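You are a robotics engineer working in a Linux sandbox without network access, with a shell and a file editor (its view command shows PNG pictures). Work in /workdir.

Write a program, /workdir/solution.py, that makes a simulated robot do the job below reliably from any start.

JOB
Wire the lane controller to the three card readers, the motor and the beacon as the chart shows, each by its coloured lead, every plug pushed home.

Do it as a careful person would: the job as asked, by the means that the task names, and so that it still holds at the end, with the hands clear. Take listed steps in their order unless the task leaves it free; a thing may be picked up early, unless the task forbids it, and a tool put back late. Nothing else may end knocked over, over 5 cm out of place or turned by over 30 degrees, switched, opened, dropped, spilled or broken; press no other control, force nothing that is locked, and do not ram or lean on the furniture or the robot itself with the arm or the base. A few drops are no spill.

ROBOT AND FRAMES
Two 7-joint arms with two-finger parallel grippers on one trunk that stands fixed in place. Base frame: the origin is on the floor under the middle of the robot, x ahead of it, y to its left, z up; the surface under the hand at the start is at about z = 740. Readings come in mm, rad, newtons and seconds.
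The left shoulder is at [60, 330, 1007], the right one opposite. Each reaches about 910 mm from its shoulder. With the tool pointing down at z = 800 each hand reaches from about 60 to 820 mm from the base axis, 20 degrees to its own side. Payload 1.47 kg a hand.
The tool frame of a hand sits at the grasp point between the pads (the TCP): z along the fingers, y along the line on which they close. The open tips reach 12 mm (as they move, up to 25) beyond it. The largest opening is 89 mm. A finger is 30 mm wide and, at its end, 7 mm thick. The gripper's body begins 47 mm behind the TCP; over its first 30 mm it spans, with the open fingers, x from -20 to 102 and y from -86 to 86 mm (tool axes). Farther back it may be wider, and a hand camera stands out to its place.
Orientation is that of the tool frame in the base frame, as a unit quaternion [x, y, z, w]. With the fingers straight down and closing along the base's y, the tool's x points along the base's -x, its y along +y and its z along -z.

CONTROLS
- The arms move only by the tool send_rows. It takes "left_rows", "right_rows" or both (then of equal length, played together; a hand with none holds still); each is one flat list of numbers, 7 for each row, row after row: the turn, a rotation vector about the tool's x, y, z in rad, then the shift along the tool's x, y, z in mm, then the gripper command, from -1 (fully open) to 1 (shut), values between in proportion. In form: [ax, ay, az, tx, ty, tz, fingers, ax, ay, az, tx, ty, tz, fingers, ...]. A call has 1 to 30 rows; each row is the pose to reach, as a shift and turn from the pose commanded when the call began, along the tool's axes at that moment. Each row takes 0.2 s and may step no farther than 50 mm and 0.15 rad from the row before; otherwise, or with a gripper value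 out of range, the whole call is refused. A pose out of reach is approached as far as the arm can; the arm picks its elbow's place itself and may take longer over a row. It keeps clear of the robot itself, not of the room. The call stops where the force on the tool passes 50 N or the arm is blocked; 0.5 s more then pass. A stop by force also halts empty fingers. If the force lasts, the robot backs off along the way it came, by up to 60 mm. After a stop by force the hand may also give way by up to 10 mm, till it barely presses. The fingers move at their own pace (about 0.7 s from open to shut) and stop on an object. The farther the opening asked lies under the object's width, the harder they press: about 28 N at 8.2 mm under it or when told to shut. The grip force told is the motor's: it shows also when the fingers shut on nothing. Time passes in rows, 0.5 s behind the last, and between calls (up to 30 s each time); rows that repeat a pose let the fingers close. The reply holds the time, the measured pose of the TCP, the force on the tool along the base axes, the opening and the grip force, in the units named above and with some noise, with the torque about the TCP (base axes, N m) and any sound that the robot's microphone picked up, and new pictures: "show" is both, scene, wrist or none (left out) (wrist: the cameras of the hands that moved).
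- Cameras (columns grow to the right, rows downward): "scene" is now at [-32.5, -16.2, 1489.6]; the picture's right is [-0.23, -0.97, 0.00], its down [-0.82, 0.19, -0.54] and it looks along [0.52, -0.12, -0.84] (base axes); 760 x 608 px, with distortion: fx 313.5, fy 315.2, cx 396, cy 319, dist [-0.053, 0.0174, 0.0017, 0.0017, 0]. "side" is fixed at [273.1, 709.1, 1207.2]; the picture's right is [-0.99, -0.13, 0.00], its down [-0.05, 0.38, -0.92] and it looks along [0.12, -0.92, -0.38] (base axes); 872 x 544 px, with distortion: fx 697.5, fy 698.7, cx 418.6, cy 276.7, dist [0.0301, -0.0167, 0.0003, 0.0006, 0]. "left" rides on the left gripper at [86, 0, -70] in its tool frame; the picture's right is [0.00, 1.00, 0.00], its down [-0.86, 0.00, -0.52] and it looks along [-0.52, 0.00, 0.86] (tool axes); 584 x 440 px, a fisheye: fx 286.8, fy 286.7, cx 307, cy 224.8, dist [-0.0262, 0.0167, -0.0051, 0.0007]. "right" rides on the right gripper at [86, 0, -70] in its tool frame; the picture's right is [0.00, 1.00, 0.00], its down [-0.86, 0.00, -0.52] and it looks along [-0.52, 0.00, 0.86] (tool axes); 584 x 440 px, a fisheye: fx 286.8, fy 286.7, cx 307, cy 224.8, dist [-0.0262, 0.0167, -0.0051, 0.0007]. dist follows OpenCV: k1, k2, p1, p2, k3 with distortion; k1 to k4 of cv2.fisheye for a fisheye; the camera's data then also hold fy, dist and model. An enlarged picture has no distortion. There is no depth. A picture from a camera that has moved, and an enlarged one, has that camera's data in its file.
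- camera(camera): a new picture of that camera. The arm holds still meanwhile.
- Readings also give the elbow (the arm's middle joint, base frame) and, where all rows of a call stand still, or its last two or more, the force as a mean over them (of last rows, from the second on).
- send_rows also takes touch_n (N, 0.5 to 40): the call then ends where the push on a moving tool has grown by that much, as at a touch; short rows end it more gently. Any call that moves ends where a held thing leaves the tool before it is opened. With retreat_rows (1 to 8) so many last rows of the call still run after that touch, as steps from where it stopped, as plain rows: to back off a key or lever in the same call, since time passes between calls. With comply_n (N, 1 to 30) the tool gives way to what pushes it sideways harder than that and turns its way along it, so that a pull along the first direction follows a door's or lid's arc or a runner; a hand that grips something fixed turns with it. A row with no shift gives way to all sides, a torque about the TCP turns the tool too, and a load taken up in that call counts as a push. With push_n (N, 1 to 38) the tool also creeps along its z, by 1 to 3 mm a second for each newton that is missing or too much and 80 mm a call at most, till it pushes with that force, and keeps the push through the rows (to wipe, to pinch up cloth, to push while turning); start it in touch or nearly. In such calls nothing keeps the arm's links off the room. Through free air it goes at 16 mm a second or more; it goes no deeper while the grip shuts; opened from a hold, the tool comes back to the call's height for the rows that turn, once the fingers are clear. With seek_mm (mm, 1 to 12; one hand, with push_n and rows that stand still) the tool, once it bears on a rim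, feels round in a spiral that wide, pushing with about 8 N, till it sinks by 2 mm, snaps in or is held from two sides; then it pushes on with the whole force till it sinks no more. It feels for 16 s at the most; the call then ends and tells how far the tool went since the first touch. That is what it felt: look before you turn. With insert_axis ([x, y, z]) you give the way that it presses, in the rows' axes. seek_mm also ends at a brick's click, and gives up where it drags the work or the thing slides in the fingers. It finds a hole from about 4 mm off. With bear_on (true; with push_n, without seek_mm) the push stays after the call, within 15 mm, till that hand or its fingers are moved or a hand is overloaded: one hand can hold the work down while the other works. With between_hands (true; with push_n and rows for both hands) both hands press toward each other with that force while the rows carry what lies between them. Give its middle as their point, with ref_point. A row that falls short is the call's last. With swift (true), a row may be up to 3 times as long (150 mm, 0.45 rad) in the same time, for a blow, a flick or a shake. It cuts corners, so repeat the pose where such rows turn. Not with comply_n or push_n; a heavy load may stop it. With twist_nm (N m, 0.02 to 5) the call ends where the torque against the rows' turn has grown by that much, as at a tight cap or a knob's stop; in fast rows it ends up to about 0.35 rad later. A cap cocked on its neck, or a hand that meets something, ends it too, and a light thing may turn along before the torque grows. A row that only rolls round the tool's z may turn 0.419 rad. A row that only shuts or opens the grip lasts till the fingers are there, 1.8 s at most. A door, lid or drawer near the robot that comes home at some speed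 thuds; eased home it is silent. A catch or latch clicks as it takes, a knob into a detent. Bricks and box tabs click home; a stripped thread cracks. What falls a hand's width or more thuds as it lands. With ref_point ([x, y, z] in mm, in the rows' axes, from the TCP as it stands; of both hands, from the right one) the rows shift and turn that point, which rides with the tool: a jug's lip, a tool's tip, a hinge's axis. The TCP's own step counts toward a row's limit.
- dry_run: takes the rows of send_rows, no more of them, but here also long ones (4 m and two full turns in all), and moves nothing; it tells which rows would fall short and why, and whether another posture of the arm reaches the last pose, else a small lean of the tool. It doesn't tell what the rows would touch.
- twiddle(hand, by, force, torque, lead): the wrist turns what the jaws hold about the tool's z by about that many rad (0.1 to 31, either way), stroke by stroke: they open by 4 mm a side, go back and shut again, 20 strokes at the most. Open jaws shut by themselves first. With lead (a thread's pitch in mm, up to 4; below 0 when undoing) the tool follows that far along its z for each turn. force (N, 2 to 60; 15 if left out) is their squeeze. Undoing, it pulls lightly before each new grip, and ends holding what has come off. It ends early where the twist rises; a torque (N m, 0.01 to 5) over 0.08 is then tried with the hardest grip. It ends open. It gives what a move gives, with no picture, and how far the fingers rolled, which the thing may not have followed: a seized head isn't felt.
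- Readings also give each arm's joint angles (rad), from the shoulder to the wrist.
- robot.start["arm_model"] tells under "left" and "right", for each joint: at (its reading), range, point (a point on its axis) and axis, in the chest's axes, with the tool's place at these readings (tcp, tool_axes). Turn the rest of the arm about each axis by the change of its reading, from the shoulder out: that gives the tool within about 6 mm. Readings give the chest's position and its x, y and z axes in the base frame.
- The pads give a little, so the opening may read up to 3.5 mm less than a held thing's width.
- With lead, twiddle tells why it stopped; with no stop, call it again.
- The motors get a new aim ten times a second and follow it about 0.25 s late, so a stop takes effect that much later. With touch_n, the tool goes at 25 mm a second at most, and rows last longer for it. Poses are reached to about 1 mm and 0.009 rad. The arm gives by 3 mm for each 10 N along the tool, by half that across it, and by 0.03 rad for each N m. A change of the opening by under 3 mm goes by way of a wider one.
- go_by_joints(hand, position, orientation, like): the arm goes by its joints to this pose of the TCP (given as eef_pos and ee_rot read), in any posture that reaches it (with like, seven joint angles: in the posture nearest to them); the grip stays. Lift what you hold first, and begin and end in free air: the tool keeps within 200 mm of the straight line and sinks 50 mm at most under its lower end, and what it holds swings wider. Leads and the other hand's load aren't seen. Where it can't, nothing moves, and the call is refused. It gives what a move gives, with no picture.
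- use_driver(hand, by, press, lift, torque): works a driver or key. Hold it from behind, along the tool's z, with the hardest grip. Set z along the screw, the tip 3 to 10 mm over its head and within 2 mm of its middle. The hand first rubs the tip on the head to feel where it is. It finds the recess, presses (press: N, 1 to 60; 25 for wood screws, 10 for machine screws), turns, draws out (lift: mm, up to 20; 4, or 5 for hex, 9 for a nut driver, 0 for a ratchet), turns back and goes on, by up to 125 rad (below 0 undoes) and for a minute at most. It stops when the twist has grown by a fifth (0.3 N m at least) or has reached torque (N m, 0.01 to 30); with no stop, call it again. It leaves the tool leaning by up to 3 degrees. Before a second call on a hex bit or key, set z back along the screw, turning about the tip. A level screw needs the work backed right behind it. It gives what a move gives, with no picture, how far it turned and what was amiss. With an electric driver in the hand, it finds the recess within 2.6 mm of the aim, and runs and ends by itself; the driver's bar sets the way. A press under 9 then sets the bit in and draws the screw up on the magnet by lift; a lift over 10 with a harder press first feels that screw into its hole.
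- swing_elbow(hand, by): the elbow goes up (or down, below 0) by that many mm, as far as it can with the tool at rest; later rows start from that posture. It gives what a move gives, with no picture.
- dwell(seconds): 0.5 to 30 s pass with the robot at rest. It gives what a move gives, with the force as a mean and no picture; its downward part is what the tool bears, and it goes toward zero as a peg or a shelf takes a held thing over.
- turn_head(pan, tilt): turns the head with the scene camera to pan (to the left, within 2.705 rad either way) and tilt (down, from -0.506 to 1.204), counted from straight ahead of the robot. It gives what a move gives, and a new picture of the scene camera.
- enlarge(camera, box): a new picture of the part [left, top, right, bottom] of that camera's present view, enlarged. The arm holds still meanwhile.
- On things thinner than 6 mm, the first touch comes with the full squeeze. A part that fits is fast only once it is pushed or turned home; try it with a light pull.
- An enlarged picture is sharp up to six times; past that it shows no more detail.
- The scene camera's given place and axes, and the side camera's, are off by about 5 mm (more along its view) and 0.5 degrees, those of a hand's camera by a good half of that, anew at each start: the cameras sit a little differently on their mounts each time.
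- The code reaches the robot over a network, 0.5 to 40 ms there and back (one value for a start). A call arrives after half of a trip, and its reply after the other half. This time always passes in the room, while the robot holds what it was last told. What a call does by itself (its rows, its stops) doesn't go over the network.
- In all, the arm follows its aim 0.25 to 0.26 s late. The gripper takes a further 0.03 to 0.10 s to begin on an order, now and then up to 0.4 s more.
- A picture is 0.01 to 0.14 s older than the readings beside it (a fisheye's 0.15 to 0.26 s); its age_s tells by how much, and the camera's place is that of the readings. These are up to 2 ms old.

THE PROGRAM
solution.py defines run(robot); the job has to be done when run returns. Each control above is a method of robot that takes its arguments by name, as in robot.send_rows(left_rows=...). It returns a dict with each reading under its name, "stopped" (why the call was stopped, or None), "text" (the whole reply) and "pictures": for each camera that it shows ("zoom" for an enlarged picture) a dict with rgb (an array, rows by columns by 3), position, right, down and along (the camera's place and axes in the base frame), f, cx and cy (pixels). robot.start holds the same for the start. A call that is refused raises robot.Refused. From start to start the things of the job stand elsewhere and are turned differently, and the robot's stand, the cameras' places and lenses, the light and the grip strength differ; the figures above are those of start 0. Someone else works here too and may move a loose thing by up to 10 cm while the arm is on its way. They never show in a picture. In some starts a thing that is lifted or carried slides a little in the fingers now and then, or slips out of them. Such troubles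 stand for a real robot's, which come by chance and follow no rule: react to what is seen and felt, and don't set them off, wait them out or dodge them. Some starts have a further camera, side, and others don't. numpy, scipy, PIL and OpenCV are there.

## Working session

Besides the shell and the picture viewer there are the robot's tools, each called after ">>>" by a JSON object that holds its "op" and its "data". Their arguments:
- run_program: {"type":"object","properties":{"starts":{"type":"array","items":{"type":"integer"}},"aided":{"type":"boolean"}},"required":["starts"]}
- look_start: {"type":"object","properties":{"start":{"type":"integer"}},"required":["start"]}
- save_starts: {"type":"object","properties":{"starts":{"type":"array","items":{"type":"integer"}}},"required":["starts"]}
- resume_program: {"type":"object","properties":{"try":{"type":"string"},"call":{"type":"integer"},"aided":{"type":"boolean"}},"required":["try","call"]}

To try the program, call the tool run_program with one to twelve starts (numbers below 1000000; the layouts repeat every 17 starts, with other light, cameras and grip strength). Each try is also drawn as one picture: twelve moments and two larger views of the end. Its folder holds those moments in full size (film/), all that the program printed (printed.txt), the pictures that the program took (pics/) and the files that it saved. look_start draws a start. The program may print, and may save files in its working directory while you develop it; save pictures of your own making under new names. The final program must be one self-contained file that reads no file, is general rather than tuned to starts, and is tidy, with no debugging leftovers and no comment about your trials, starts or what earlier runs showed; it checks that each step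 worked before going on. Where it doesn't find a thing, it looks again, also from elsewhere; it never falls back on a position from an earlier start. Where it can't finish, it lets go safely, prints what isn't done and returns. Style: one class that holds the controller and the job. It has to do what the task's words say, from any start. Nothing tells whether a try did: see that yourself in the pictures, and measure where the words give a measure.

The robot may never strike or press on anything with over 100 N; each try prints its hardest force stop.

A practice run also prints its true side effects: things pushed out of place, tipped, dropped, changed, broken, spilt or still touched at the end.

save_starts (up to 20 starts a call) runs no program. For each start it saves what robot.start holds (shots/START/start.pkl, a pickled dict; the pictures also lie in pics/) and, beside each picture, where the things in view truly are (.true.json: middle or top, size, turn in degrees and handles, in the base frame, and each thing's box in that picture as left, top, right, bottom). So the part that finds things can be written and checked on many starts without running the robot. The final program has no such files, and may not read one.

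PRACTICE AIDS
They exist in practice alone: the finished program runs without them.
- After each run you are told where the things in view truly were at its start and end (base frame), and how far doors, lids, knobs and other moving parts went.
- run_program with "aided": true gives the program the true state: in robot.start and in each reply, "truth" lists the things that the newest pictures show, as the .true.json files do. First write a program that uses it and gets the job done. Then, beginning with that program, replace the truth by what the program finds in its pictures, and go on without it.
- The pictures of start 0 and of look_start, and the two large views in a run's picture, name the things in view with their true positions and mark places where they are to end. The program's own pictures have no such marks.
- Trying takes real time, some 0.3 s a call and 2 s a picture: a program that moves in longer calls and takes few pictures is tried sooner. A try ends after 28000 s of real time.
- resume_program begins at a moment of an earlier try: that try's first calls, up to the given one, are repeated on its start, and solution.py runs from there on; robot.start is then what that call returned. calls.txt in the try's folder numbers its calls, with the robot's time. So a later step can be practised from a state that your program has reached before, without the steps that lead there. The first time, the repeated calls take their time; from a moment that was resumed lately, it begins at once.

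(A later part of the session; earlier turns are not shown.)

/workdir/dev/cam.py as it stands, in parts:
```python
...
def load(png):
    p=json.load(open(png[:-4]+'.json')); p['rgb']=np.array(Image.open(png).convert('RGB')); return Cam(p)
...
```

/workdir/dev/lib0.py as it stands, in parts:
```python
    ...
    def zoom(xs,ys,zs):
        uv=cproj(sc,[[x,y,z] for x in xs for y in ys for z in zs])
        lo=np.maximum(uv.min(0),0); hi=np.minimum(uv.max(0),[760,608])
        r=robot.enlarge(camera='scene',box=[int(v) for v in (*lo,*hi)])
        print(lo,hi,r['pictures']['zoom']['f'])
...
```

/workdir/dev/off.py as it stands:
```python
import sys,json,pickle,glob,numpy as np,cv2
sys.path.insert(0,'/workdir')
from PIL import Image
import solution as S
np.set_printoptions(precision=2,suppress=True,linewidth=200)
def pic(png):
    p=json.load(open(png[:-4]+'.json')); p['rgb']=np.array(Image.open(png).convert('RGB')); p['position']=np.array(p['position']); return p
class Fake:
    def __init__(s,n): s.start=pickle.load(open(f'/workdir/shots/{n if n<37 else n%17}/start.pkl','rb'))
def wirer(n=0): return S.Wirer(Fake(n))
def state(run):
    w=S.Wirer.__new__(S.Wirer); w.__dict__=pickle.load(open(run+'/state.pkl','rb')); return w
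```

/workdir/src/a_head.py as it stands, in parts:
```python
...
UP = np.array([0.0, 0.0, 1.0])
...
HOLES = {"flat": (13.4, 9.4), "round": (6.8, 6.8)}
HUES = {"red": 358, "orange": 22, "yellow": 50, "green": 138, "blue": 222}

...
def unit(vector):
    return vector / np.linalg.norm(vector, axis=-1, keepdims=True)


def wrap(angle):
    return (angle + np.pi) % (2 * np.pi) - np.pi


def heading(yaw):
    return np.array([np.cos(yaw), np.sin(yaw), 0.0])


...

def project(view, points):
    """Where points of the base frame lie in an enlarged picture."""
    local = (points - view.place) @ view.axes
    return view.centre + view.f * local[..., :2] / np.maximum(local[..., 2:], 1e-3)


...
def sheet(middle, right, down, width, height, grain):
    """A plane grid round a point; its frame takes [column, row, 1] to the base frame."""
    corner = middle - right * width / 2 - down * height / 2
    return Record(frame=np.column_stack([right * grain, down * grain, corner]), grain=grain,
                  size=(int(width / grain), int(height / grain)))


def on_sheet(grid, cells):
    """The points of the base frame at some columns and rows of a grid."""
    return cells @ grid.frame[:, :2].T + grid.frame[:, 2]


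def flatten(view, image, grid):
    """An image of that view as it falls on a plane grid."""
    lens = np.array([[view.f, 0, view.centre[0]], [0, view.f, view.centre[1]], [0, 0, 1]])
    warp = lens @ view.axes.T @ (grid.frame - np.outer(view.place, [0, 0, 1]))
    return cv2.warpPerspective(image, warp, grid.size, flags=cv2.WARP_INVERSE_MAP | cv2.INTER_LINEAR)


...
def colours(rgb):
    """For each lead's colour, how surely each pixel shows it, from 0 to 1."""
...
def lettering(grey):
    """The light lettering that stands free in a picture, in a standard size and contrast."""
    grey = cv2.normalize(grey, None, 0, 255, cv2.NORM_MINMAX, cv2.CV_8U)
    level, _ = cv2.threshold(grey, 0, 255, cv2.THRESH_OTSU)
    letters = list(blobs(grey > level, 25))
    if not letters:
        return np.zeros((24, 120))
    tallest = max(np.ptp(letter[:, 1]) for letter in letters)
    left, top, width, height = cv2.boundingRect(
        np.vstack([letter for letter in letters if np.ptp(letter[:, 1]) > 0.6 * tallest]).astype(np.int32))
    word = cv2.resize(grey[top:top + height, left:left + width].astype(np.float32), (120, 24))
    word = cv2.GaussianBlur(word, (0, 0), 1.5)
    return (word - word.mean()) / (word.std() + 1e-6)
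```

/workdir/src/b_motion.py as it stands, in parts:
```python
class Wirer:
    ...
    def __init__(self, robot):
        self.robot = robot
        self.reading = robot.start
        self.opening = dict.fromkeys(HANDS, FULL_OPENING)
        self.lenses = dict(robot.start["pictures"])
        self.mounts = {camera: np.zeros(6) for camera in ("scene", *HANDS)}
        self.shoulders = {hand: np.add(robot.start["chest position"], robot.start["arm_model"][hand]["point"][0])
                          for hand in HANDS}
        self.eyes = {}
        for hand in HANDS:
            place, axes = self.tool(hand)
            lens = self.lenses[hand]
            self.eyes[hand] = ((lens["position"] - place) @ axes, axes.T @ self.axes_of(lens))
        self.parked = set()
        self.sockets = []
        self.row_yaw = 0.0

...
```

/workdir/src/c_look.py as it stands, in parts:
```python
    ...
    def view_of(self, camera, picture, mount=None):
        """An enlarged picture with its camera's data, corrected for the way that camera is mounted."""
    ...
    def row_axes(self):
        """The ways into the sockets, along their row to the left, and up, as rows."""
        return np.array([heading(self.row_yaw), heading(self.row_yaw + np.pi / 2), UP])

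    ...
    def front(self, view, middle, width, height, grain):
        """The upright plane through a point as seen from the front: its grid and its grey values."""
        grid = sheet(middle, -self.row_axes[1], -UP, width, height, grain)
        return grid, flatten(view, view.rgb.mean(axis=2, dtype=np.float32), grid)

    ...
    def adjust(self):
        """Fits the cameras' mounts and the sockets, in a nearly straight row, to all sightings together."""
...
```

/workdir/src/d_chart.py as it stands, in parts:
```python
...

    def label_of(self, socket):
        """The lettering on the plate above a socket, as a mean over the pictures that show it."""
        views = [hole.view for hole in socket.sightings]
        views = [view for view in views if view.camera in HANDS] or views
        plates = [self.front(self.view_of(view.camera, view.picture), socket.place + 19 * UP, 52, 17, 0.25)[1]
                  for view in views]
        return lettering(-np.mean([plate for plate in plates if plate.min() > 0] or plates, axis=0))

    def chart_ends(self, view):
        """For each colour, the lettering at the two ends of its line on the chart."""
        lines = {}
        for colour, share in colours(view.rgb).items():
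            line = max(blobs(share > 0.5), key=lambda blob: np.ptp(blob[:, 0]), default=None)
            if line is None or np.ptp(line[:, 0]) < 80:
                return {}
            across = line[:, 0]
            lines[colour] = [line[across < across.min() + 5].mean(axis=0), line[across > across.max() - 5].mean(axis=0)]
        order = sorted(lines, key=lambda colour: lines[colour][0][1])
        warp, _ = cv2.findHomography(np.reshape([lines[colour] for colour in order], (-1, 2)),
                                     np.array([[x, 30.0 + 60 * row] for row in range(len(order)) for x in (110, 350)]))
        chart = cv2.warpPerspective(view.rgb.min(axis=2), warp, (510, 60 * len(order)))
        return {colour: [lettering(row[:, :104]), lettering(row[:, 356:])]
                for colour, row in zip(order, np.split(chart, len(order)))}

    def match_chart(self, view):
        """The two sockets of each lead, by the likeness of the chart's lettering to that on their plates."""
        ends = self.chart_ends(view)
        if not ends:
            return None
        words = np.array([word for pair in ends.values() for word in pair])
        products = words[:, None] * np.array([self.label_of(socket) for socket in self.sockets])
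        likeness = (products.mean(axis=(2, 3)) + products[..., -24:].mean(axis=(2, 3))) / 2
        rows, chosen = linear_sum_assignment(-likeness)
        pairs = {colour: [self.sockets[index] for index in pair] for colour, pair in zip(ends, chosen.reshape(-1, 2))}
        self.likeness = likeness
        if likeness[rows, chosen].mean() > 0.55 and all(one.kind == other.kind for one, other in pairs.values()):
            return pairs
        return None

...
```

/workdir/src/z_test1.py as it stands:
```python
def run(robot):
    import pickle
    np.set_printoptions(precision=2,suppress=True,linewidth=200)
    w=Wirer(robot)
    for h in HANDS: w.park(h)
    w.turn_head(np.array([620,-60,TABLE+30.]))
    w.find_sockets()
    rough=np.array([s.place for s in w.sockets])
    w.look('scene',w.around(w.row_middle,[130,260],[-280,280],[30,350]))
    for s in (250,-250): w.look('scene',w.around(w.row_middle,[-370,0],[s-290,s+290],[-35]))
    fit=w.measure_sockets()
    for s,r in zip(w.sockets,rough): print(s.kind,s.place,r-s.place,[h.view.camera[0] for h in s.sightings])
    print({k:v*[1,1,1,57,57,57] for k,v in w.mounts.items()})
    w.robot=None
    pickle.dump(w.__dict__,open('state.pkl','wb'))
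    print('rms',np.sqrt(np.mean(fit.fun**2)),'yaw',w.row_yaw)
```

View /workdir/v/t.png

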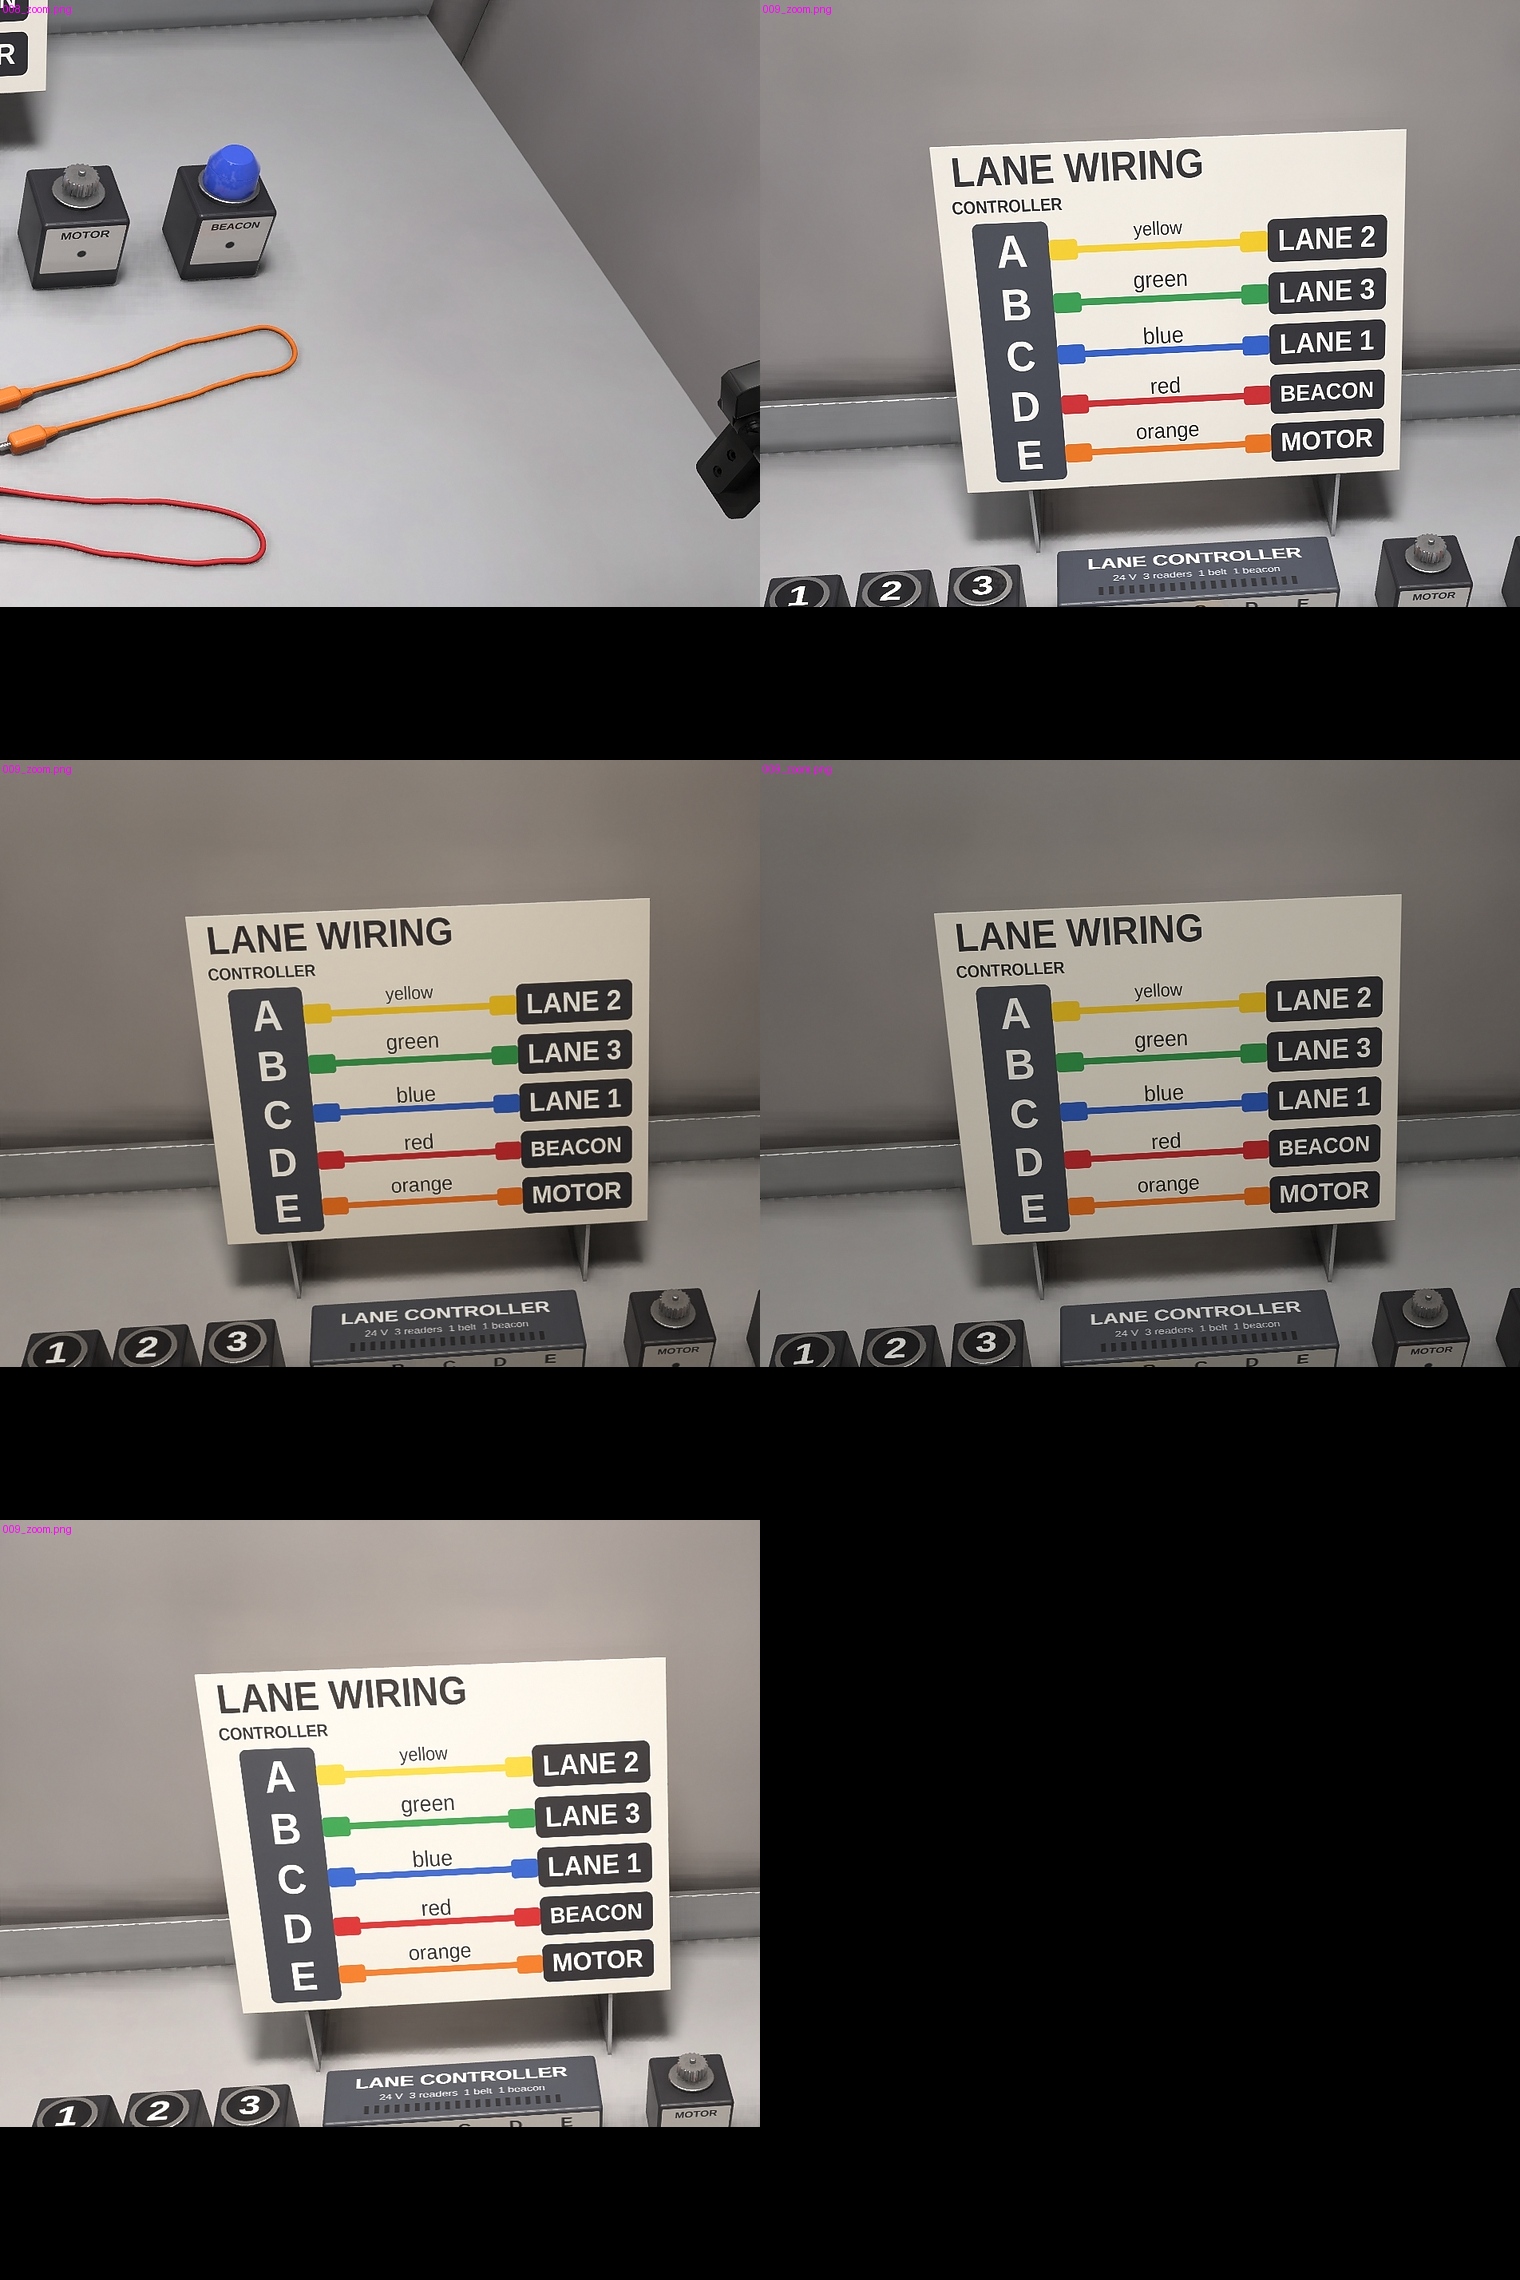

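```bash
cd /workdir; rm v/t.png; python3 - <<'E'
import sys,time; sys.path.insert(0,'dev')
from off import *
o=[]
for n in (3,4,5,6):
    w=state(f'runs/009_start{n}')
    w.adjust()
    print(np.array([s.place for s in w.sockets]).T)
    v=w.view_of('scene',pic(f'runs/009_start{n}/pics/009_zoom.png'))
    p=w.match_chart(v)
    ids=[id(s) for s in w.sockets]
    print({c:[ids.index(id(s)) for s in q] for c,q in p.items()}); 
    if n==5: print(w.likeness)
    o.append(np.hstack([w.label_of(s) for s in w.sockets])); o.append(np.hstack([x for q in w.chart_ends(v).values() for x in q]))
Image.fromarray(np.clip(np.vstack(o)*60+128,0,255).astype(np.uint8)).save('v/t.png')
E
```

```text
[[ 714.78  714.48  714.2   714.31  714.31  714.3   714.26  714.18  714.38  714.48]
 [ 280.03  199.64  119.57   21.7   -24.42  -70.46 -116.42 -162.28 -280.31 -400.24]
 [ 779.71  780.02  780.28  780.35  780.27  780.3   780.33  780.39  780.    779.84]]
{'yellow': [3, 1], 'green': [4, 2], 'blue': [5, 0], 'red': [6, 9], 'orange': [7, 8]}
[[ 614.    614.38  614.73  614.82  614.81  614.81  614.86  614.88  614.8   614.71]
 [ 330.14  250.37  170.45   72.32   26.37  -19.56  -65.59 -111.57 -229.66 -349.59]
 [ 781.4   780.93  780.5   780.37  780.37  780.3   780.25  780.19  780.25  780.32]]
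{'yellow': [3, 1], 'green': [4, 2], 'blue': [5, 0], 'red': [6, 9], 'orange': [7, 8]}
[[ 615.48  615.36  615.25  615.32  615.29  615.13  614.99  614.87  614.4   614.09]
 [ 280.66  200.55  120.48   22.45  -23.64  -69.76 -115.87 -161.99 -279.84 -399.59]
 [ 779.93  779.97  779.87  779.44  779.41  779.47  779.66  779.91  780.29  780.75]]
{'yellow': [3, 1], 'green': [4, 2], 'blue': [5, 0], 'red': [6, 9], 'orange': [7, 8]}
[[ 0.09  0.07 -0.03  0.99  0.2   0.08 -0.15  0.28 -0.32 -0.11]
 [ 0.8   0.98  0.85  0.05 -0.37 -0.09 -0.44 -0.03  0.07 -0.1 ]
 [-0.24 -0.39 -0.46  0.2   1.07  0.52  0.7   0.38 -0.07  0.52]
 [ 0.72  0.83  0.94 -0.04 -0.43 -0.12 -0.48 -0.04  0.08 -0.19]
 [-0.09 -0.15 -0.2   0.08  0.6   0.83  0.35  0.31 -0.03  0.2 ]
 [ 1.01  0.79  0.73  0.08 -0.25 -0.04 -0.36  0.12 -0.08  0.06]
 [-0.31 -0.37 -0.39 -0.16  0.59  0.24  0.99 -0.04  0.15  0.33]
 [-0.12 -0.03  0.09 -0.25 -0.02 -0.07  0.16 -0.17  0.11  0.07]
 [ 0.07 -0.02 -0.1   0.18  0.32  0.37 -0.02  1.06 -0.1   0.15]
 [-0.06  0.06  0.1  -0.23 -0.09  0.01  0.1  -0.06  0.93 -0.  ]]
[[ 714.53  714.55  714.45  714.75  714.78  714.67  714.55  714.53  714.81  715.09]
 [ 380.93  300.7   220.81  122.64   76.47   30.36  -15.57  -61.47 -179.67 -299.63]
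 [ 779.54  779.77  779.87  779.69  779.64  779.69  779.92  779.88  779.6   779.3 ]]
{'yellow': [3, 1], 'green': [4, 2], 'blue': [5, 0], 'red': [6, 9], 'orange': [7, 8]}
```

View /workdir/v/t.png

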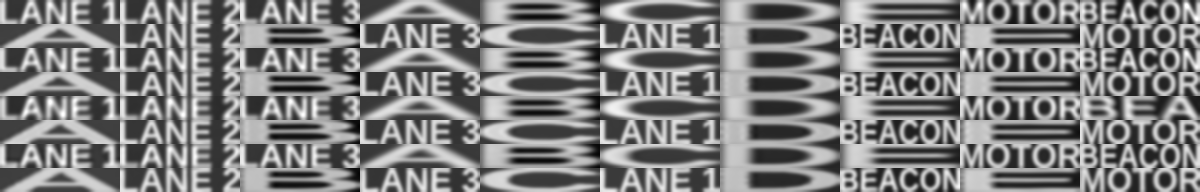

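```bash
cd /workdir; rm -f v/t.png; python3 - <<'E'
s=open('src/d_chart.py').read()
a=s.index('    def label_of'); b=s.index('    def chart_ends')
s=s[:a]+'''    def labels_of(self, socket):
        """The lettering on the plate above a socket, from each picture that shows the socket."""
        views = [self.view_of(hole.view.camera, hole.view.picture) for hole in socket.sightings]
        return [lettering(-self.front(view, socket.place + 19 * UP, 54, 17, 0.25)[1]) for view in views]

'''+s[b:]
a=s.index('        words = np.array'); b=s.index('        rows, chosen')
s=s[:a]+'''        labels = [self.labels_of(socket) for socket in self.sockets]
        likeness = np.array([[max(alike(word, label) for label in seen) for seen in labels]
                             for pair in ends.values() for word in pair])
'''+s[b:]
open('src/d_chart.py','w').write(s)
s=open('src/a_head.py').read()
s=s.replace('''        return np.zeros((24, 120))''','''        return np.zeros((24, 120), np.float32)''').replace('in a standard size and contrast','in a standard size')
s=s.replace('''    word = cv2.GaussianBlur(word, (0, 0), 1.5)
    return (word - word.mean()) / (word.std() + 1e-6)
''','''    return cv2.GaussianBlur(word, (0, 0), 1.5)


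def alike(word, other):
    """How like two letterings are, up to 1; their ends, where a number stands, count for half."""
    if not (word.any() and other.any()):
        return 0.0
    return np.mean([cv2.matchTemplate(word[:, first:], other[:, first:], cv2.TM_CCOEFF_NORMED) for first in (0, 98)])
''')
s=s.replace('''HUES = {''','''PLUGS = {"flat": Record(body=(14.0, 8.0, 7.0), bevel=1.0, pin=(13.0, 6.0, 4.0)),
         "round": Record(body=(14.0, 7.0, 7.0), bevel=2.2, pin=(10.0, 2.7, 2.7))}
HUES = {''')
s=s.replace('''def project(''','''def plug_axes(pose):
    """A plug's axes, as columns: toward its pin, to its left and up."""
    return Rotation.from_euler("ZYX", pose[3:]).as_matrix()


def plug_parts(kind):
    """The corners of a plug's body, strain relief and pin, in its own axes."""
    shape = PLUGS[kind]
    signs = np.array(list(product((-1, 1), repeat=3)))
    body = np.vstack([signs * (shape.body - shape.bevel * (1 - axis)) for axis in np.eye(3)])
    ring = np.array([[0, np.cos(angle), np.sin(angle)] for angle in np.arange(8) * np.pi / 4])
    relief = np.vstack([ring * 4.3 - [shape.body[0], 0, 0], ring * 2.7 - [shape.body[0] + 11, 0, 0]])
    pin = np.array(list(product((shape.body[0], shape.body[0] + shape.pin[0]), (-1, 1), (-1, 1)))) * [1, *shape.pin[1:]]
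    return body, relief, pin


def inside(corners, pixels, blur):
    """How far each pixel is inside the convex outline of some corners, from 0 to 1."""
    outline = corners[cv2.convexHull(corners.astype(np.float32), returnPoints=False)[:, 0]]
    normals = unit((np.roll(outline, -1, axis=0) - outline)[:, ::-1] * [1, -1] + 1e-12)
    beyond = (pixels @ normals.T - (outline * normals).sum(axis=1)).max(axis=1)
    return 0.5 - 0.5 * np.tanh(beyond / blur)


def project(''',1)
open('src/a_head.py','w').write(s)
E
cat > src/e_plugs.py <<'E'
    # ---- Plugs

    def outline(self, view, kind, pose, pixels, blur):
        """How much of the coloured part of a plug at a pose each of some pixels shows."""
        axes = plug_axes(pose)
        body, relief, pin = (inside(project(view, pose[:3] + part @ axes.T), pixels, blur) for part in self.parts[kind])
        pin_in_front = (view.place - pose[:3]) @ axes[:, 0] > PLUGS[kind].body[0]
        return np.maximum(body, relief) * (1 - pin * pin_in_front)

    def patch(self, view, colour, place, grain):
        """Pixels round a place: where they are, how much they show a colour, and if no other lead hides them."""
        if not hasattr(view, "colours"):
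            view.colours = colours(view.rgb)
        sight = unit(place - view.place)
        across = unit(np.cross(sight, view.axes[:, 1]))
        grid = sheet(place, across, np.cross(sight, across), 64, 64, grain)
        scale = view.f / ((place - view.place) @ view.axes[:, 2])
        own, other = (flatten(view, cv2.GaussianBlur(image, (0, 0), 0.4 * grain * scale), grid).ravel()
                      for image in (view.colours[colour], sum(view.colours.values()) - view.colours[colour]))
        seen = flatten(view, np.ones(view.rgb.shape[:2], np.float32), grid).ravel() > 0.99
        cells = np.indices(grid.size).T.reshape(-1, 2)
        return Record(view=view, pixels=project(view, on_sheet(grid, cells)), own=own, other=other,
                      known=seen & (other < 0.15), blur=grain * scale)

    def fit_plug(self, views, colour, guess, doubt, grains=(1.5, 0.6)):
        """Fits a plug's outline to pictures, from a guess with a doubt for each of its six values."""
        kind, pose, free = self.wiring[colour][0].kind, np.array(guess, float), np.flatnonzero(doubt)

        def misses(changes, patches):
            pose[free] = guess[free] + changes * doubt[free]
            return np.concatenate([changes * 0.5] + [
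                (self.outline(patch.view, kind, pose, patch.pixels, patch.blur) - patch.own)[patch.known]
                for patch in patches])

        changes = np.zeros(len(free))
        for grain in grains:
            patches = [self.patch(view, colour, pose[:3], grain) for view in views]
            changes = least_squares(misses, changes, args=(patches,), ftol=1e-4, max_nfev=20).x
            misses(changes, patches)
        fits, hidden = [], []
        for patch in patches:
            model = self.outline(patch.view, kind, pose, patch.pixels, patch.blur)
            near = patch.known & (self.outline(patch.view, kind, pose, patch.pixels, 3 / grain * patch.blur) > 0.1)
            fits.append(np.minimum(model, patch.own)[near].sum() / (np.maximum(model, patch.own)[near].sum() + 1e-6))
            hidden.append(model @ patch.other / model.sum())
        return Record(colour=colour, kind=kind, pose=pose, fit=min(fits), hidden=max(hidden))

    def find_plugs(self, view, colour, grid):
        """The plugs of a colour that lie on a level grid in front of the sockets, the clearest first."""
        if not hasattr(view, "colours"):
            view.colours = colours(view.rgb)
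        own = (flatten(view, view.colours[colour], grid) > 0.5).astype(np.uint8)
        leads = flatten(view, sum(view.colours.values()), grid) > 0.2
        disc = cv2.getStructuringElement(cv2.MORPH_ELLIPSE, (int(9 / grid.grain) | 1,) * 2)
        depth = cv2.distanceTransform(own | cv2.morphologyEx(own, cv2.MORPH_CLOSE, disc) & leads, cv2.DIST_L2, 5)
        kind, plugs = self.wiring[colour][0].kind, []
        for _ in range(6):
            if depth.max() * grid.grain < 5:
                break
            core = np.argwhere(depth > depth.max() - 1.5 / grid.grain)[:, ::-1]
            peak = cv2.minMaxLoc(depth)[3]
            cell = core[np.linalg.norm(core - peak, axis=1) * grid.grain < 16].mean(axis=0)
            cv2.circle(depth, np.round(cell).astype(int), int(13 / grid.grain), 0, -1)
            place = on_sheet(grid, cell)
            if self.row_axes[0] @ (place - self.row_middle) > 0:
                continue
            patch = self.patch(view, colour, place, 1.5)
            worth = (patch.own - 0.5) * patch.known
            guesses = [np.array([*place, yaw, 0, 0]) for yaw in np.arange(24) * np.pi / 12]
            best = max(guesses, key=lambda pose: self.outline(view, kind, pose, patch.pixels, patch.blur) @ worth)
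            plug = max((self.fit_plug([view], colour, best + [0, 0, 0, turn, 0, 0], LYING, (1.5, 0.9))
                        for turn in (0, np.pi)), key=lambda plug: plug.fit)
            if plug.fit > 0.6 and all(np.linalg.norm(plug.pose[:3] - other.pose[:3]) > 11 for other in plugs):
                plugs.append(plug)
        return sorted(plugs, key=lambda plug: -plug.fit)

E
python3 - <<'E'
s=open('/workdir/src/a_head.py').read()
s=s.replace('''HUES = {''','''LYING = np.array([8, 8, 0, 0.3, 0, 0])
HUES = {''')
open('/workdir/src/a_head.py','w').write(s)
s=open('/workdir/src/b_motion.py').read()
s=s.replace('''        self.sockets = []
''','''        self.parts = {kind: plug_parts(kind) for kind in PLUGS}
        self.sockets = []
        self.wiring = {}
''')
open('/workdir/src/b_motion.py','w').write(s)
E
cat src/a_head.py src/b_motion.py src/c_look.py src/d_chart.py src/e_plugs.py src/z_test1.py > solution.py
cat >> dev/off.py <<'E'
def truth(n):
    T=json.load(open(f'/workdir/shots/{n%17}/pics/000_scene.true.json'))['things']
    o=[]
    for t in T:
        if 'plug' in t['name']:
            y=np.radians(t['yaw']+90); o.append((t['name'].split()[0],np.array(t['centre'])-1.5*S.heading(y),y))
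    return o
E
python3 - <<'E'
import sys,time; sys.path.insert(0,'dev')
from off import *
for n in (3,4,5,6):
    w=state(f'runs/009_start{n}'); w.parts={k:S.plug_parts(k) for k in S.PLUGS}
    w.adjust()
    w.wiring=w.match_chart(w.view_of('scene',pic(f'runs/009_start{n}/pics/009_zoom.png')))
    if n==5: print(w.likeness)
    T=truth(n)
    for k in ('010','011'):
        v=w.view_of('scene',pic(f'runs/009_start{n}/pics/{k}_zoom.png'))
        g=S.sheet(w.row_middle*[1,1,0]+[-190,0,747],-w.row_axes[1],-w.row_axes[0],1200,440,1.0)
        t=time.time()
        for c in S.HUES:
            for p in w.find_plugs(v,c,g):
                tt=min((x for x in T if x[0]==c),key=lambda x:np.linalg.norm(x[1]-p.pose[:3]),default=None)
                print(n,k,c,p.pose[:2],'fit %.2f hid %.2f'%(p.fit,p.hidden),tt and ((p.pose[:2]-tt[1][:2]),round(np.degrees(S.wrap(p.pose[3]-tt[2])),1)))
        print(time.time()-t)
E
```

```text
Traceback (most recent call last):
  File "<stdin>", line 10, in <module>
  File "/workdir/dev/off.py", line 7, in pic
    p=json.load(open(png[:-4]+'.json')); p['rgb']=np.array(Image.open(png).convert('RGB')); p['position']=np.array(p['position']); return p
                ~~~~^^^^^^^^^^^^^^^^^^
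FileNotFoundError: [Errno 2] No such file or directory: 'runs/009_start3/pics/010_zoom.json'
```

```bash
cd /workdir; cat > dev/t_plugs.py <<'E'
import sys,time; sys.path.insert(0,'dev')
from off import *
for n in (3,4,5,6):
    w=state(f'runs/009_start{n}'); w.parts={k:S.plug_parts(k) for k in S.PLUGS}
    w.adjust()
    Z=sorted(glob.glob(f'runs/009_start{n}/pics/*zoom.png'))
    w.wiring=w.match_chart(w.view_of('scene',pic(Z[3])))
    if n==5: print(w.likeness)
    T=truth(n)
    for z in Z[4:6]:
        v=w.view_of('scene',pic(z))
        g=S.sheet(w.row_middle*[1,1,0]+[-190,0,747],-w.row_axes[1],-w.row_axes[0],1200,440,1.0)
        t=time.time()
        for c in S.HUES:
            for p in w.find_plugs(v,c,g):
                tt=min((x for x in T if x[0]==c),key=lambda x:np.linalg.norm(x[1]-p.pose[:3]),default=None)
                print(n,c,p.pose[:2],'fit %.2f hid %.2f'%(p.fit,p.hidden),tt and ((p.pose[:2]-tt[1][:2]),float(round(np.degrees(S.wrap(p.pose[3]-tt[2])),1))))
        print(time.time()-t)
E
python3 dev/t_plugs.py
```

```text
3 yellow [ 599.32 -102.01] fit 0.92 hid 0.00 (array([ 0.04, -0.32]), 0.3)
3 yellow [634.17 -82.68] fit 0.91 hid 0.00 (array([-0.11,  0.01]), 0.3)
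3 green [491.64 105.11] fit 0.81 hid 0.00 (array([ 0.85, -0.37]), 1.3)
3 green [452.38  99.39] fit 0.77 hid 0.00 (array([ 0.58, -0.1 ]), 2.1)
3 blue [567.2   -6.85] fit 0.89 hid 0.00 (array([ 0.14, -0.35]), 0.9)
3 blue [527.38  -5.72] fit 0.89 hid 0.00 (array([ 0.33, -0.21]), 0.8)
4.831739902496338
3 red [ 528.96 -126.76] fit 0.87 hid 0.00 (array([0.27, 0.71]), -0.0)
3 red [ 489.88 -118.68] fit 0.87 hid 0.00 (array([0.19, 0.79]), 0.1)
3 orange [ 559.07 -210.72] fit 0.89 hid 0.00 (array([-0.34,  0.72]), -1.0)
3 orange [ 597.41 -199.75] fit 0.89 hid 0.00 (array([-1.01,  0.69]), -0.9)
3 yellow [634.14 -82.78] fit 0.91 hid 0.00 (array([-0.13, -0.09]), 0.5)
3 yellow [ 599.35 -102.15] fit 0.91 hid 0.00 (array([ 0.07, -0.46]), 0.4)
3 blue [567.09  -7.54] fit 0.93 hid 0.00 (array([ 0.04, -1.04]), -0.3)
3 blue [527.3   -6.26] fit 0.93 hid 0.00 (array([ 0.25, -0.76]), -0.5)
4.634321451187134
4 orange [451.14 -16.03] fit 0.88 hid 0.00 (array([0.22, 1.47]), -0.3)
4 orange [411.23 -14.17] fit 0.87 hid 0.00 (array([0.31, 1.33]), -0.2)
4 yellow [535.6 165.4] fit 0.89 hid 0.00 (array([-0.06,  0.05]), 1.0)
4 yellow [571.61 148.02] fit 0.89 hid 0.00 (array([-0.05,  0.67]), 1.5)
4 blue [593.76   1.53] fit 0.91 hid 0.00 (array([1.11, 0.18]), 0.1)
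4 blue [557.58  19.04] fit 0.89 hid 0.00 (array([0.92, 0.69]), 0.6)
4.015050649642944
4 red [ 528.28 -186.35] fit 0.88 hid 0.00 (array([0.17, 1.14]), -0.6)
4 red [ 488.37 -189.02] fit 0.87 hid 0.00 (array([0.27, 1.48]), -0.9)
4 orange [450.98 -16.06] fit 0.88 hid 0.00 (array([0.06, 1.44]), -0.1)
4 orange [411.21 -14.15] fit 0.87 hid 0.00 (array([0.29, 1.35]), -0.4)
4 green [360.43 -57.54] fit 0.79 hid 0.00 (array([0.14, 1.13]), 3.3)
4 green [325.35 -76.6 ] fit 0.79 hid 0.00 (array([0.05, 1.08]), 3.4)
4 blue [593.67   1.51] fit 0.91 hid 0.00 (array([1.01, 0.17]), 0.4)
4 blue [557.49  19.03] fit 0.90 hid 0.00 (array([0.83, 0.68]), 0.6)
3.517066717147827
[[ 0.06  0.11  0.01  0.99  0.2   0.1   0.    0.15 -0.26 -0.26]
 [ 0.76  0.97  0.84  0.08 -0.32 -0.05  0.   -0.02  0.06  0.01]
 [-0.2  -0.3   0.02  0.15  0.99  0.61  0.65  0.28  0.    0.34]
 [ 0.7   0.8   0.97 -0.03 -0.39 -0.09  0.   -0.04  0.1   0.1 ]
 [-0.07 -0.1  -0.05  0.07  0.67  0.99  0.41  0.24  0.01  0.16]
 [ 0.97  0.74  0.7   0.06 -0.24 -0.03  0.    0.09 -0.08  0.18]
 [-0.28 -0.32  0.07 -0.16  0.62  0.36  0.98 -0.06  0.16  0.29]
 [-0.05  0.    0.17 -0.26 -0.01 -0.08  0.19 -0.13  0.17  0.99]
 [ 0.05  0.01  0.18  0.11  0.24  0.35  0.    0.98  0.09  0.05]
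 [-0.07  0.04  0.07 -0.2   0.01  0.04  0.15  0.06  0.99  0.1 ]]
5 yellow [574.1  -19.41] fit 0.91 hid 0.00 (array([-0.29,  0.22]), 0.5)
5 yellow [538.72 -38.41] fit 0.91 hid 0.00 (array([0.38, 0.24]), 0.1)
5 green [351.37  32.66] fit 0.80 hid 0.00 (array([0.6 , 1.18]), 2.1)
5 green [312.56  26.63] fit 0.76 hid 0.00 (array([1.79, 1.15]), 4.3)
5 blue [433.31  38.05] fit 0.91 hid 0.00 (array([0.07, 0.57]), 0.3)
5 blue [398.34  49.34] fit 0.89 hid 0.00 (array([0.95, 0.89]), 0.3)
3.7042107582092285
5 red [ 363.94 -110.71] fit 0.86 hid 0.00 (array([0.12, 1.78]), -0.8)
5 red [ 324.41 -105.55] fit 0.84 hid 0.00 (array([0.59, 1.94]), -1.1)
5 orange [ 502.2  -260.99] fit 0.90 hid 0.00 (array([0.41, 1.5 ]), -0.9)
5 orange [ 541.77 -266.91] fit 0.89 hid 0.00 (array([-0.02,  1.57]), -1.0)
5 yellow [574.17 -19.47] fit 0.94 hid 0.00 (array([-0.22,  0.16]), 0.7)
5 yellow [538.68 -38.3 ] fit 0.91 hid 0.00 (array([0.34, 0.35]), 0.0)
4.019753694534302
6 orange [591.58  17.33] fit 0.94 hid 0.00 (array([0.06, 0.75]), 0.5)
6 orange [629.23   4.58] fit 0.92 hid 0.00 (array([-0.28,  1.  ]), -1.2)
6 yellow [641.7  163.67] fit 0.91 hid 0.00 (array([0.26, 0.24]), 0.7)
6 yellow [679.86 151.87] fit 0.91 hid 0.00 (array([-0.58,  0.44]), 1.2)
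6 green [465.97 192.24] fit 0.81 hid 0.00 (array([0.67, 0.92]), 1.7)
6 green [430.98 173.51] fit 0.76 hid 0.00 (array([0.69, 0.19]), 2.5)
6 blue [521.47 128.71] fit 0.90 hid 0.00 (array([-0.12,  0.33]), -0.0)
6 blue [558.09 112.8 ] fit 0.89 hid 0.00 (array([0.5 , 0.42]), -0.0)
4.291648626327515
6 red [ 531.89 -133.47] fit 0.89 hid 0.00 (array([-0.  ,  1.02]), 0.1)
6 red [ 492.19 -130.68] fit 0.88 hid 0.00 (array([0.3 , 0.81]), -0.4)
6 orange [629.1    4.24] fit 0.90 hid 0.00 (array([-0.41,  0.66]), -0.2)
6 orange [591.36  17.18] fit 0.90 hid 0.00 (array([-0.15,  0.59]), -0.3)
2.0564064979553223
```

```bash
cd /workdir; python3 - <<'E'
import sys,time; sys.path.insert(0,'dev')
from off import *
o=[]
for n in (3,5):
    w=state(f'runs/009_start{n}'); Z=sorted(glob.glob(f'runs/009_start{n}/pics/*zoom.png'))
    v=w.view_of('scene',pic(Z[4])); C=S.colours(v.rgb)
    p=[t for t in truth(n) if t[0]=='green'][1][1]
    u=S.project(v,p).astype(int); sl=np.s_[u[1]-45:u[1]+55,u[0]-50:u[0]+50]
    o+= [v.rgb[sl],np.dstack([C['green'][sl]*255]*3).astype(np.uint8)]
    g=np.median(v.rgb[v.rgb.mean(2)>=np.median(v.rgb)],axis=0); print(g)
    print(cv2.cvtColor((v.rgb/g).astype(np.float32),cv2.COLOR_RGB2HSV)[u[1]-12:u[1]+13:2,u[0]].T)
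Image.fromarray(cv2.resize(np.hstack(o),None,fx=3,fy=3,interpolation=0)).save('v/t.png')
E
```

```text
[206. 204. 207.]
[[134.46 134.99 134.73 134.72 135.14 134.87 134.04 135.51 134.6  132.44 132.76 131.05 129.35]
 [  0.13   0.52   0.57   0.57   0.57   0.57   0.58   0.3    0.71   0.55   0.53   0.5    0.07]
 [  1.08   0.92   0.92   0.93   0.92   0.92   0.87   1.25   0.45   0.33   0.34   0.3    0.6 ]]
[169. 166. 163.]
[[140.09 132.65 133.29 133.39 132.61 133.22 132.61 132.81 132.81 132.33 132.92 131.74 131.33]
 [  0.03   0.41   0.5    0.5    0.5    0.51   0.5    0.49   0.46   0.52   0.59   0.47   0.49]
 [  0.96   0.75   0.94   0.92   0.92   0.92   0.92   0.92   0.93   0.75   0.38   0.34   0.25]]
```

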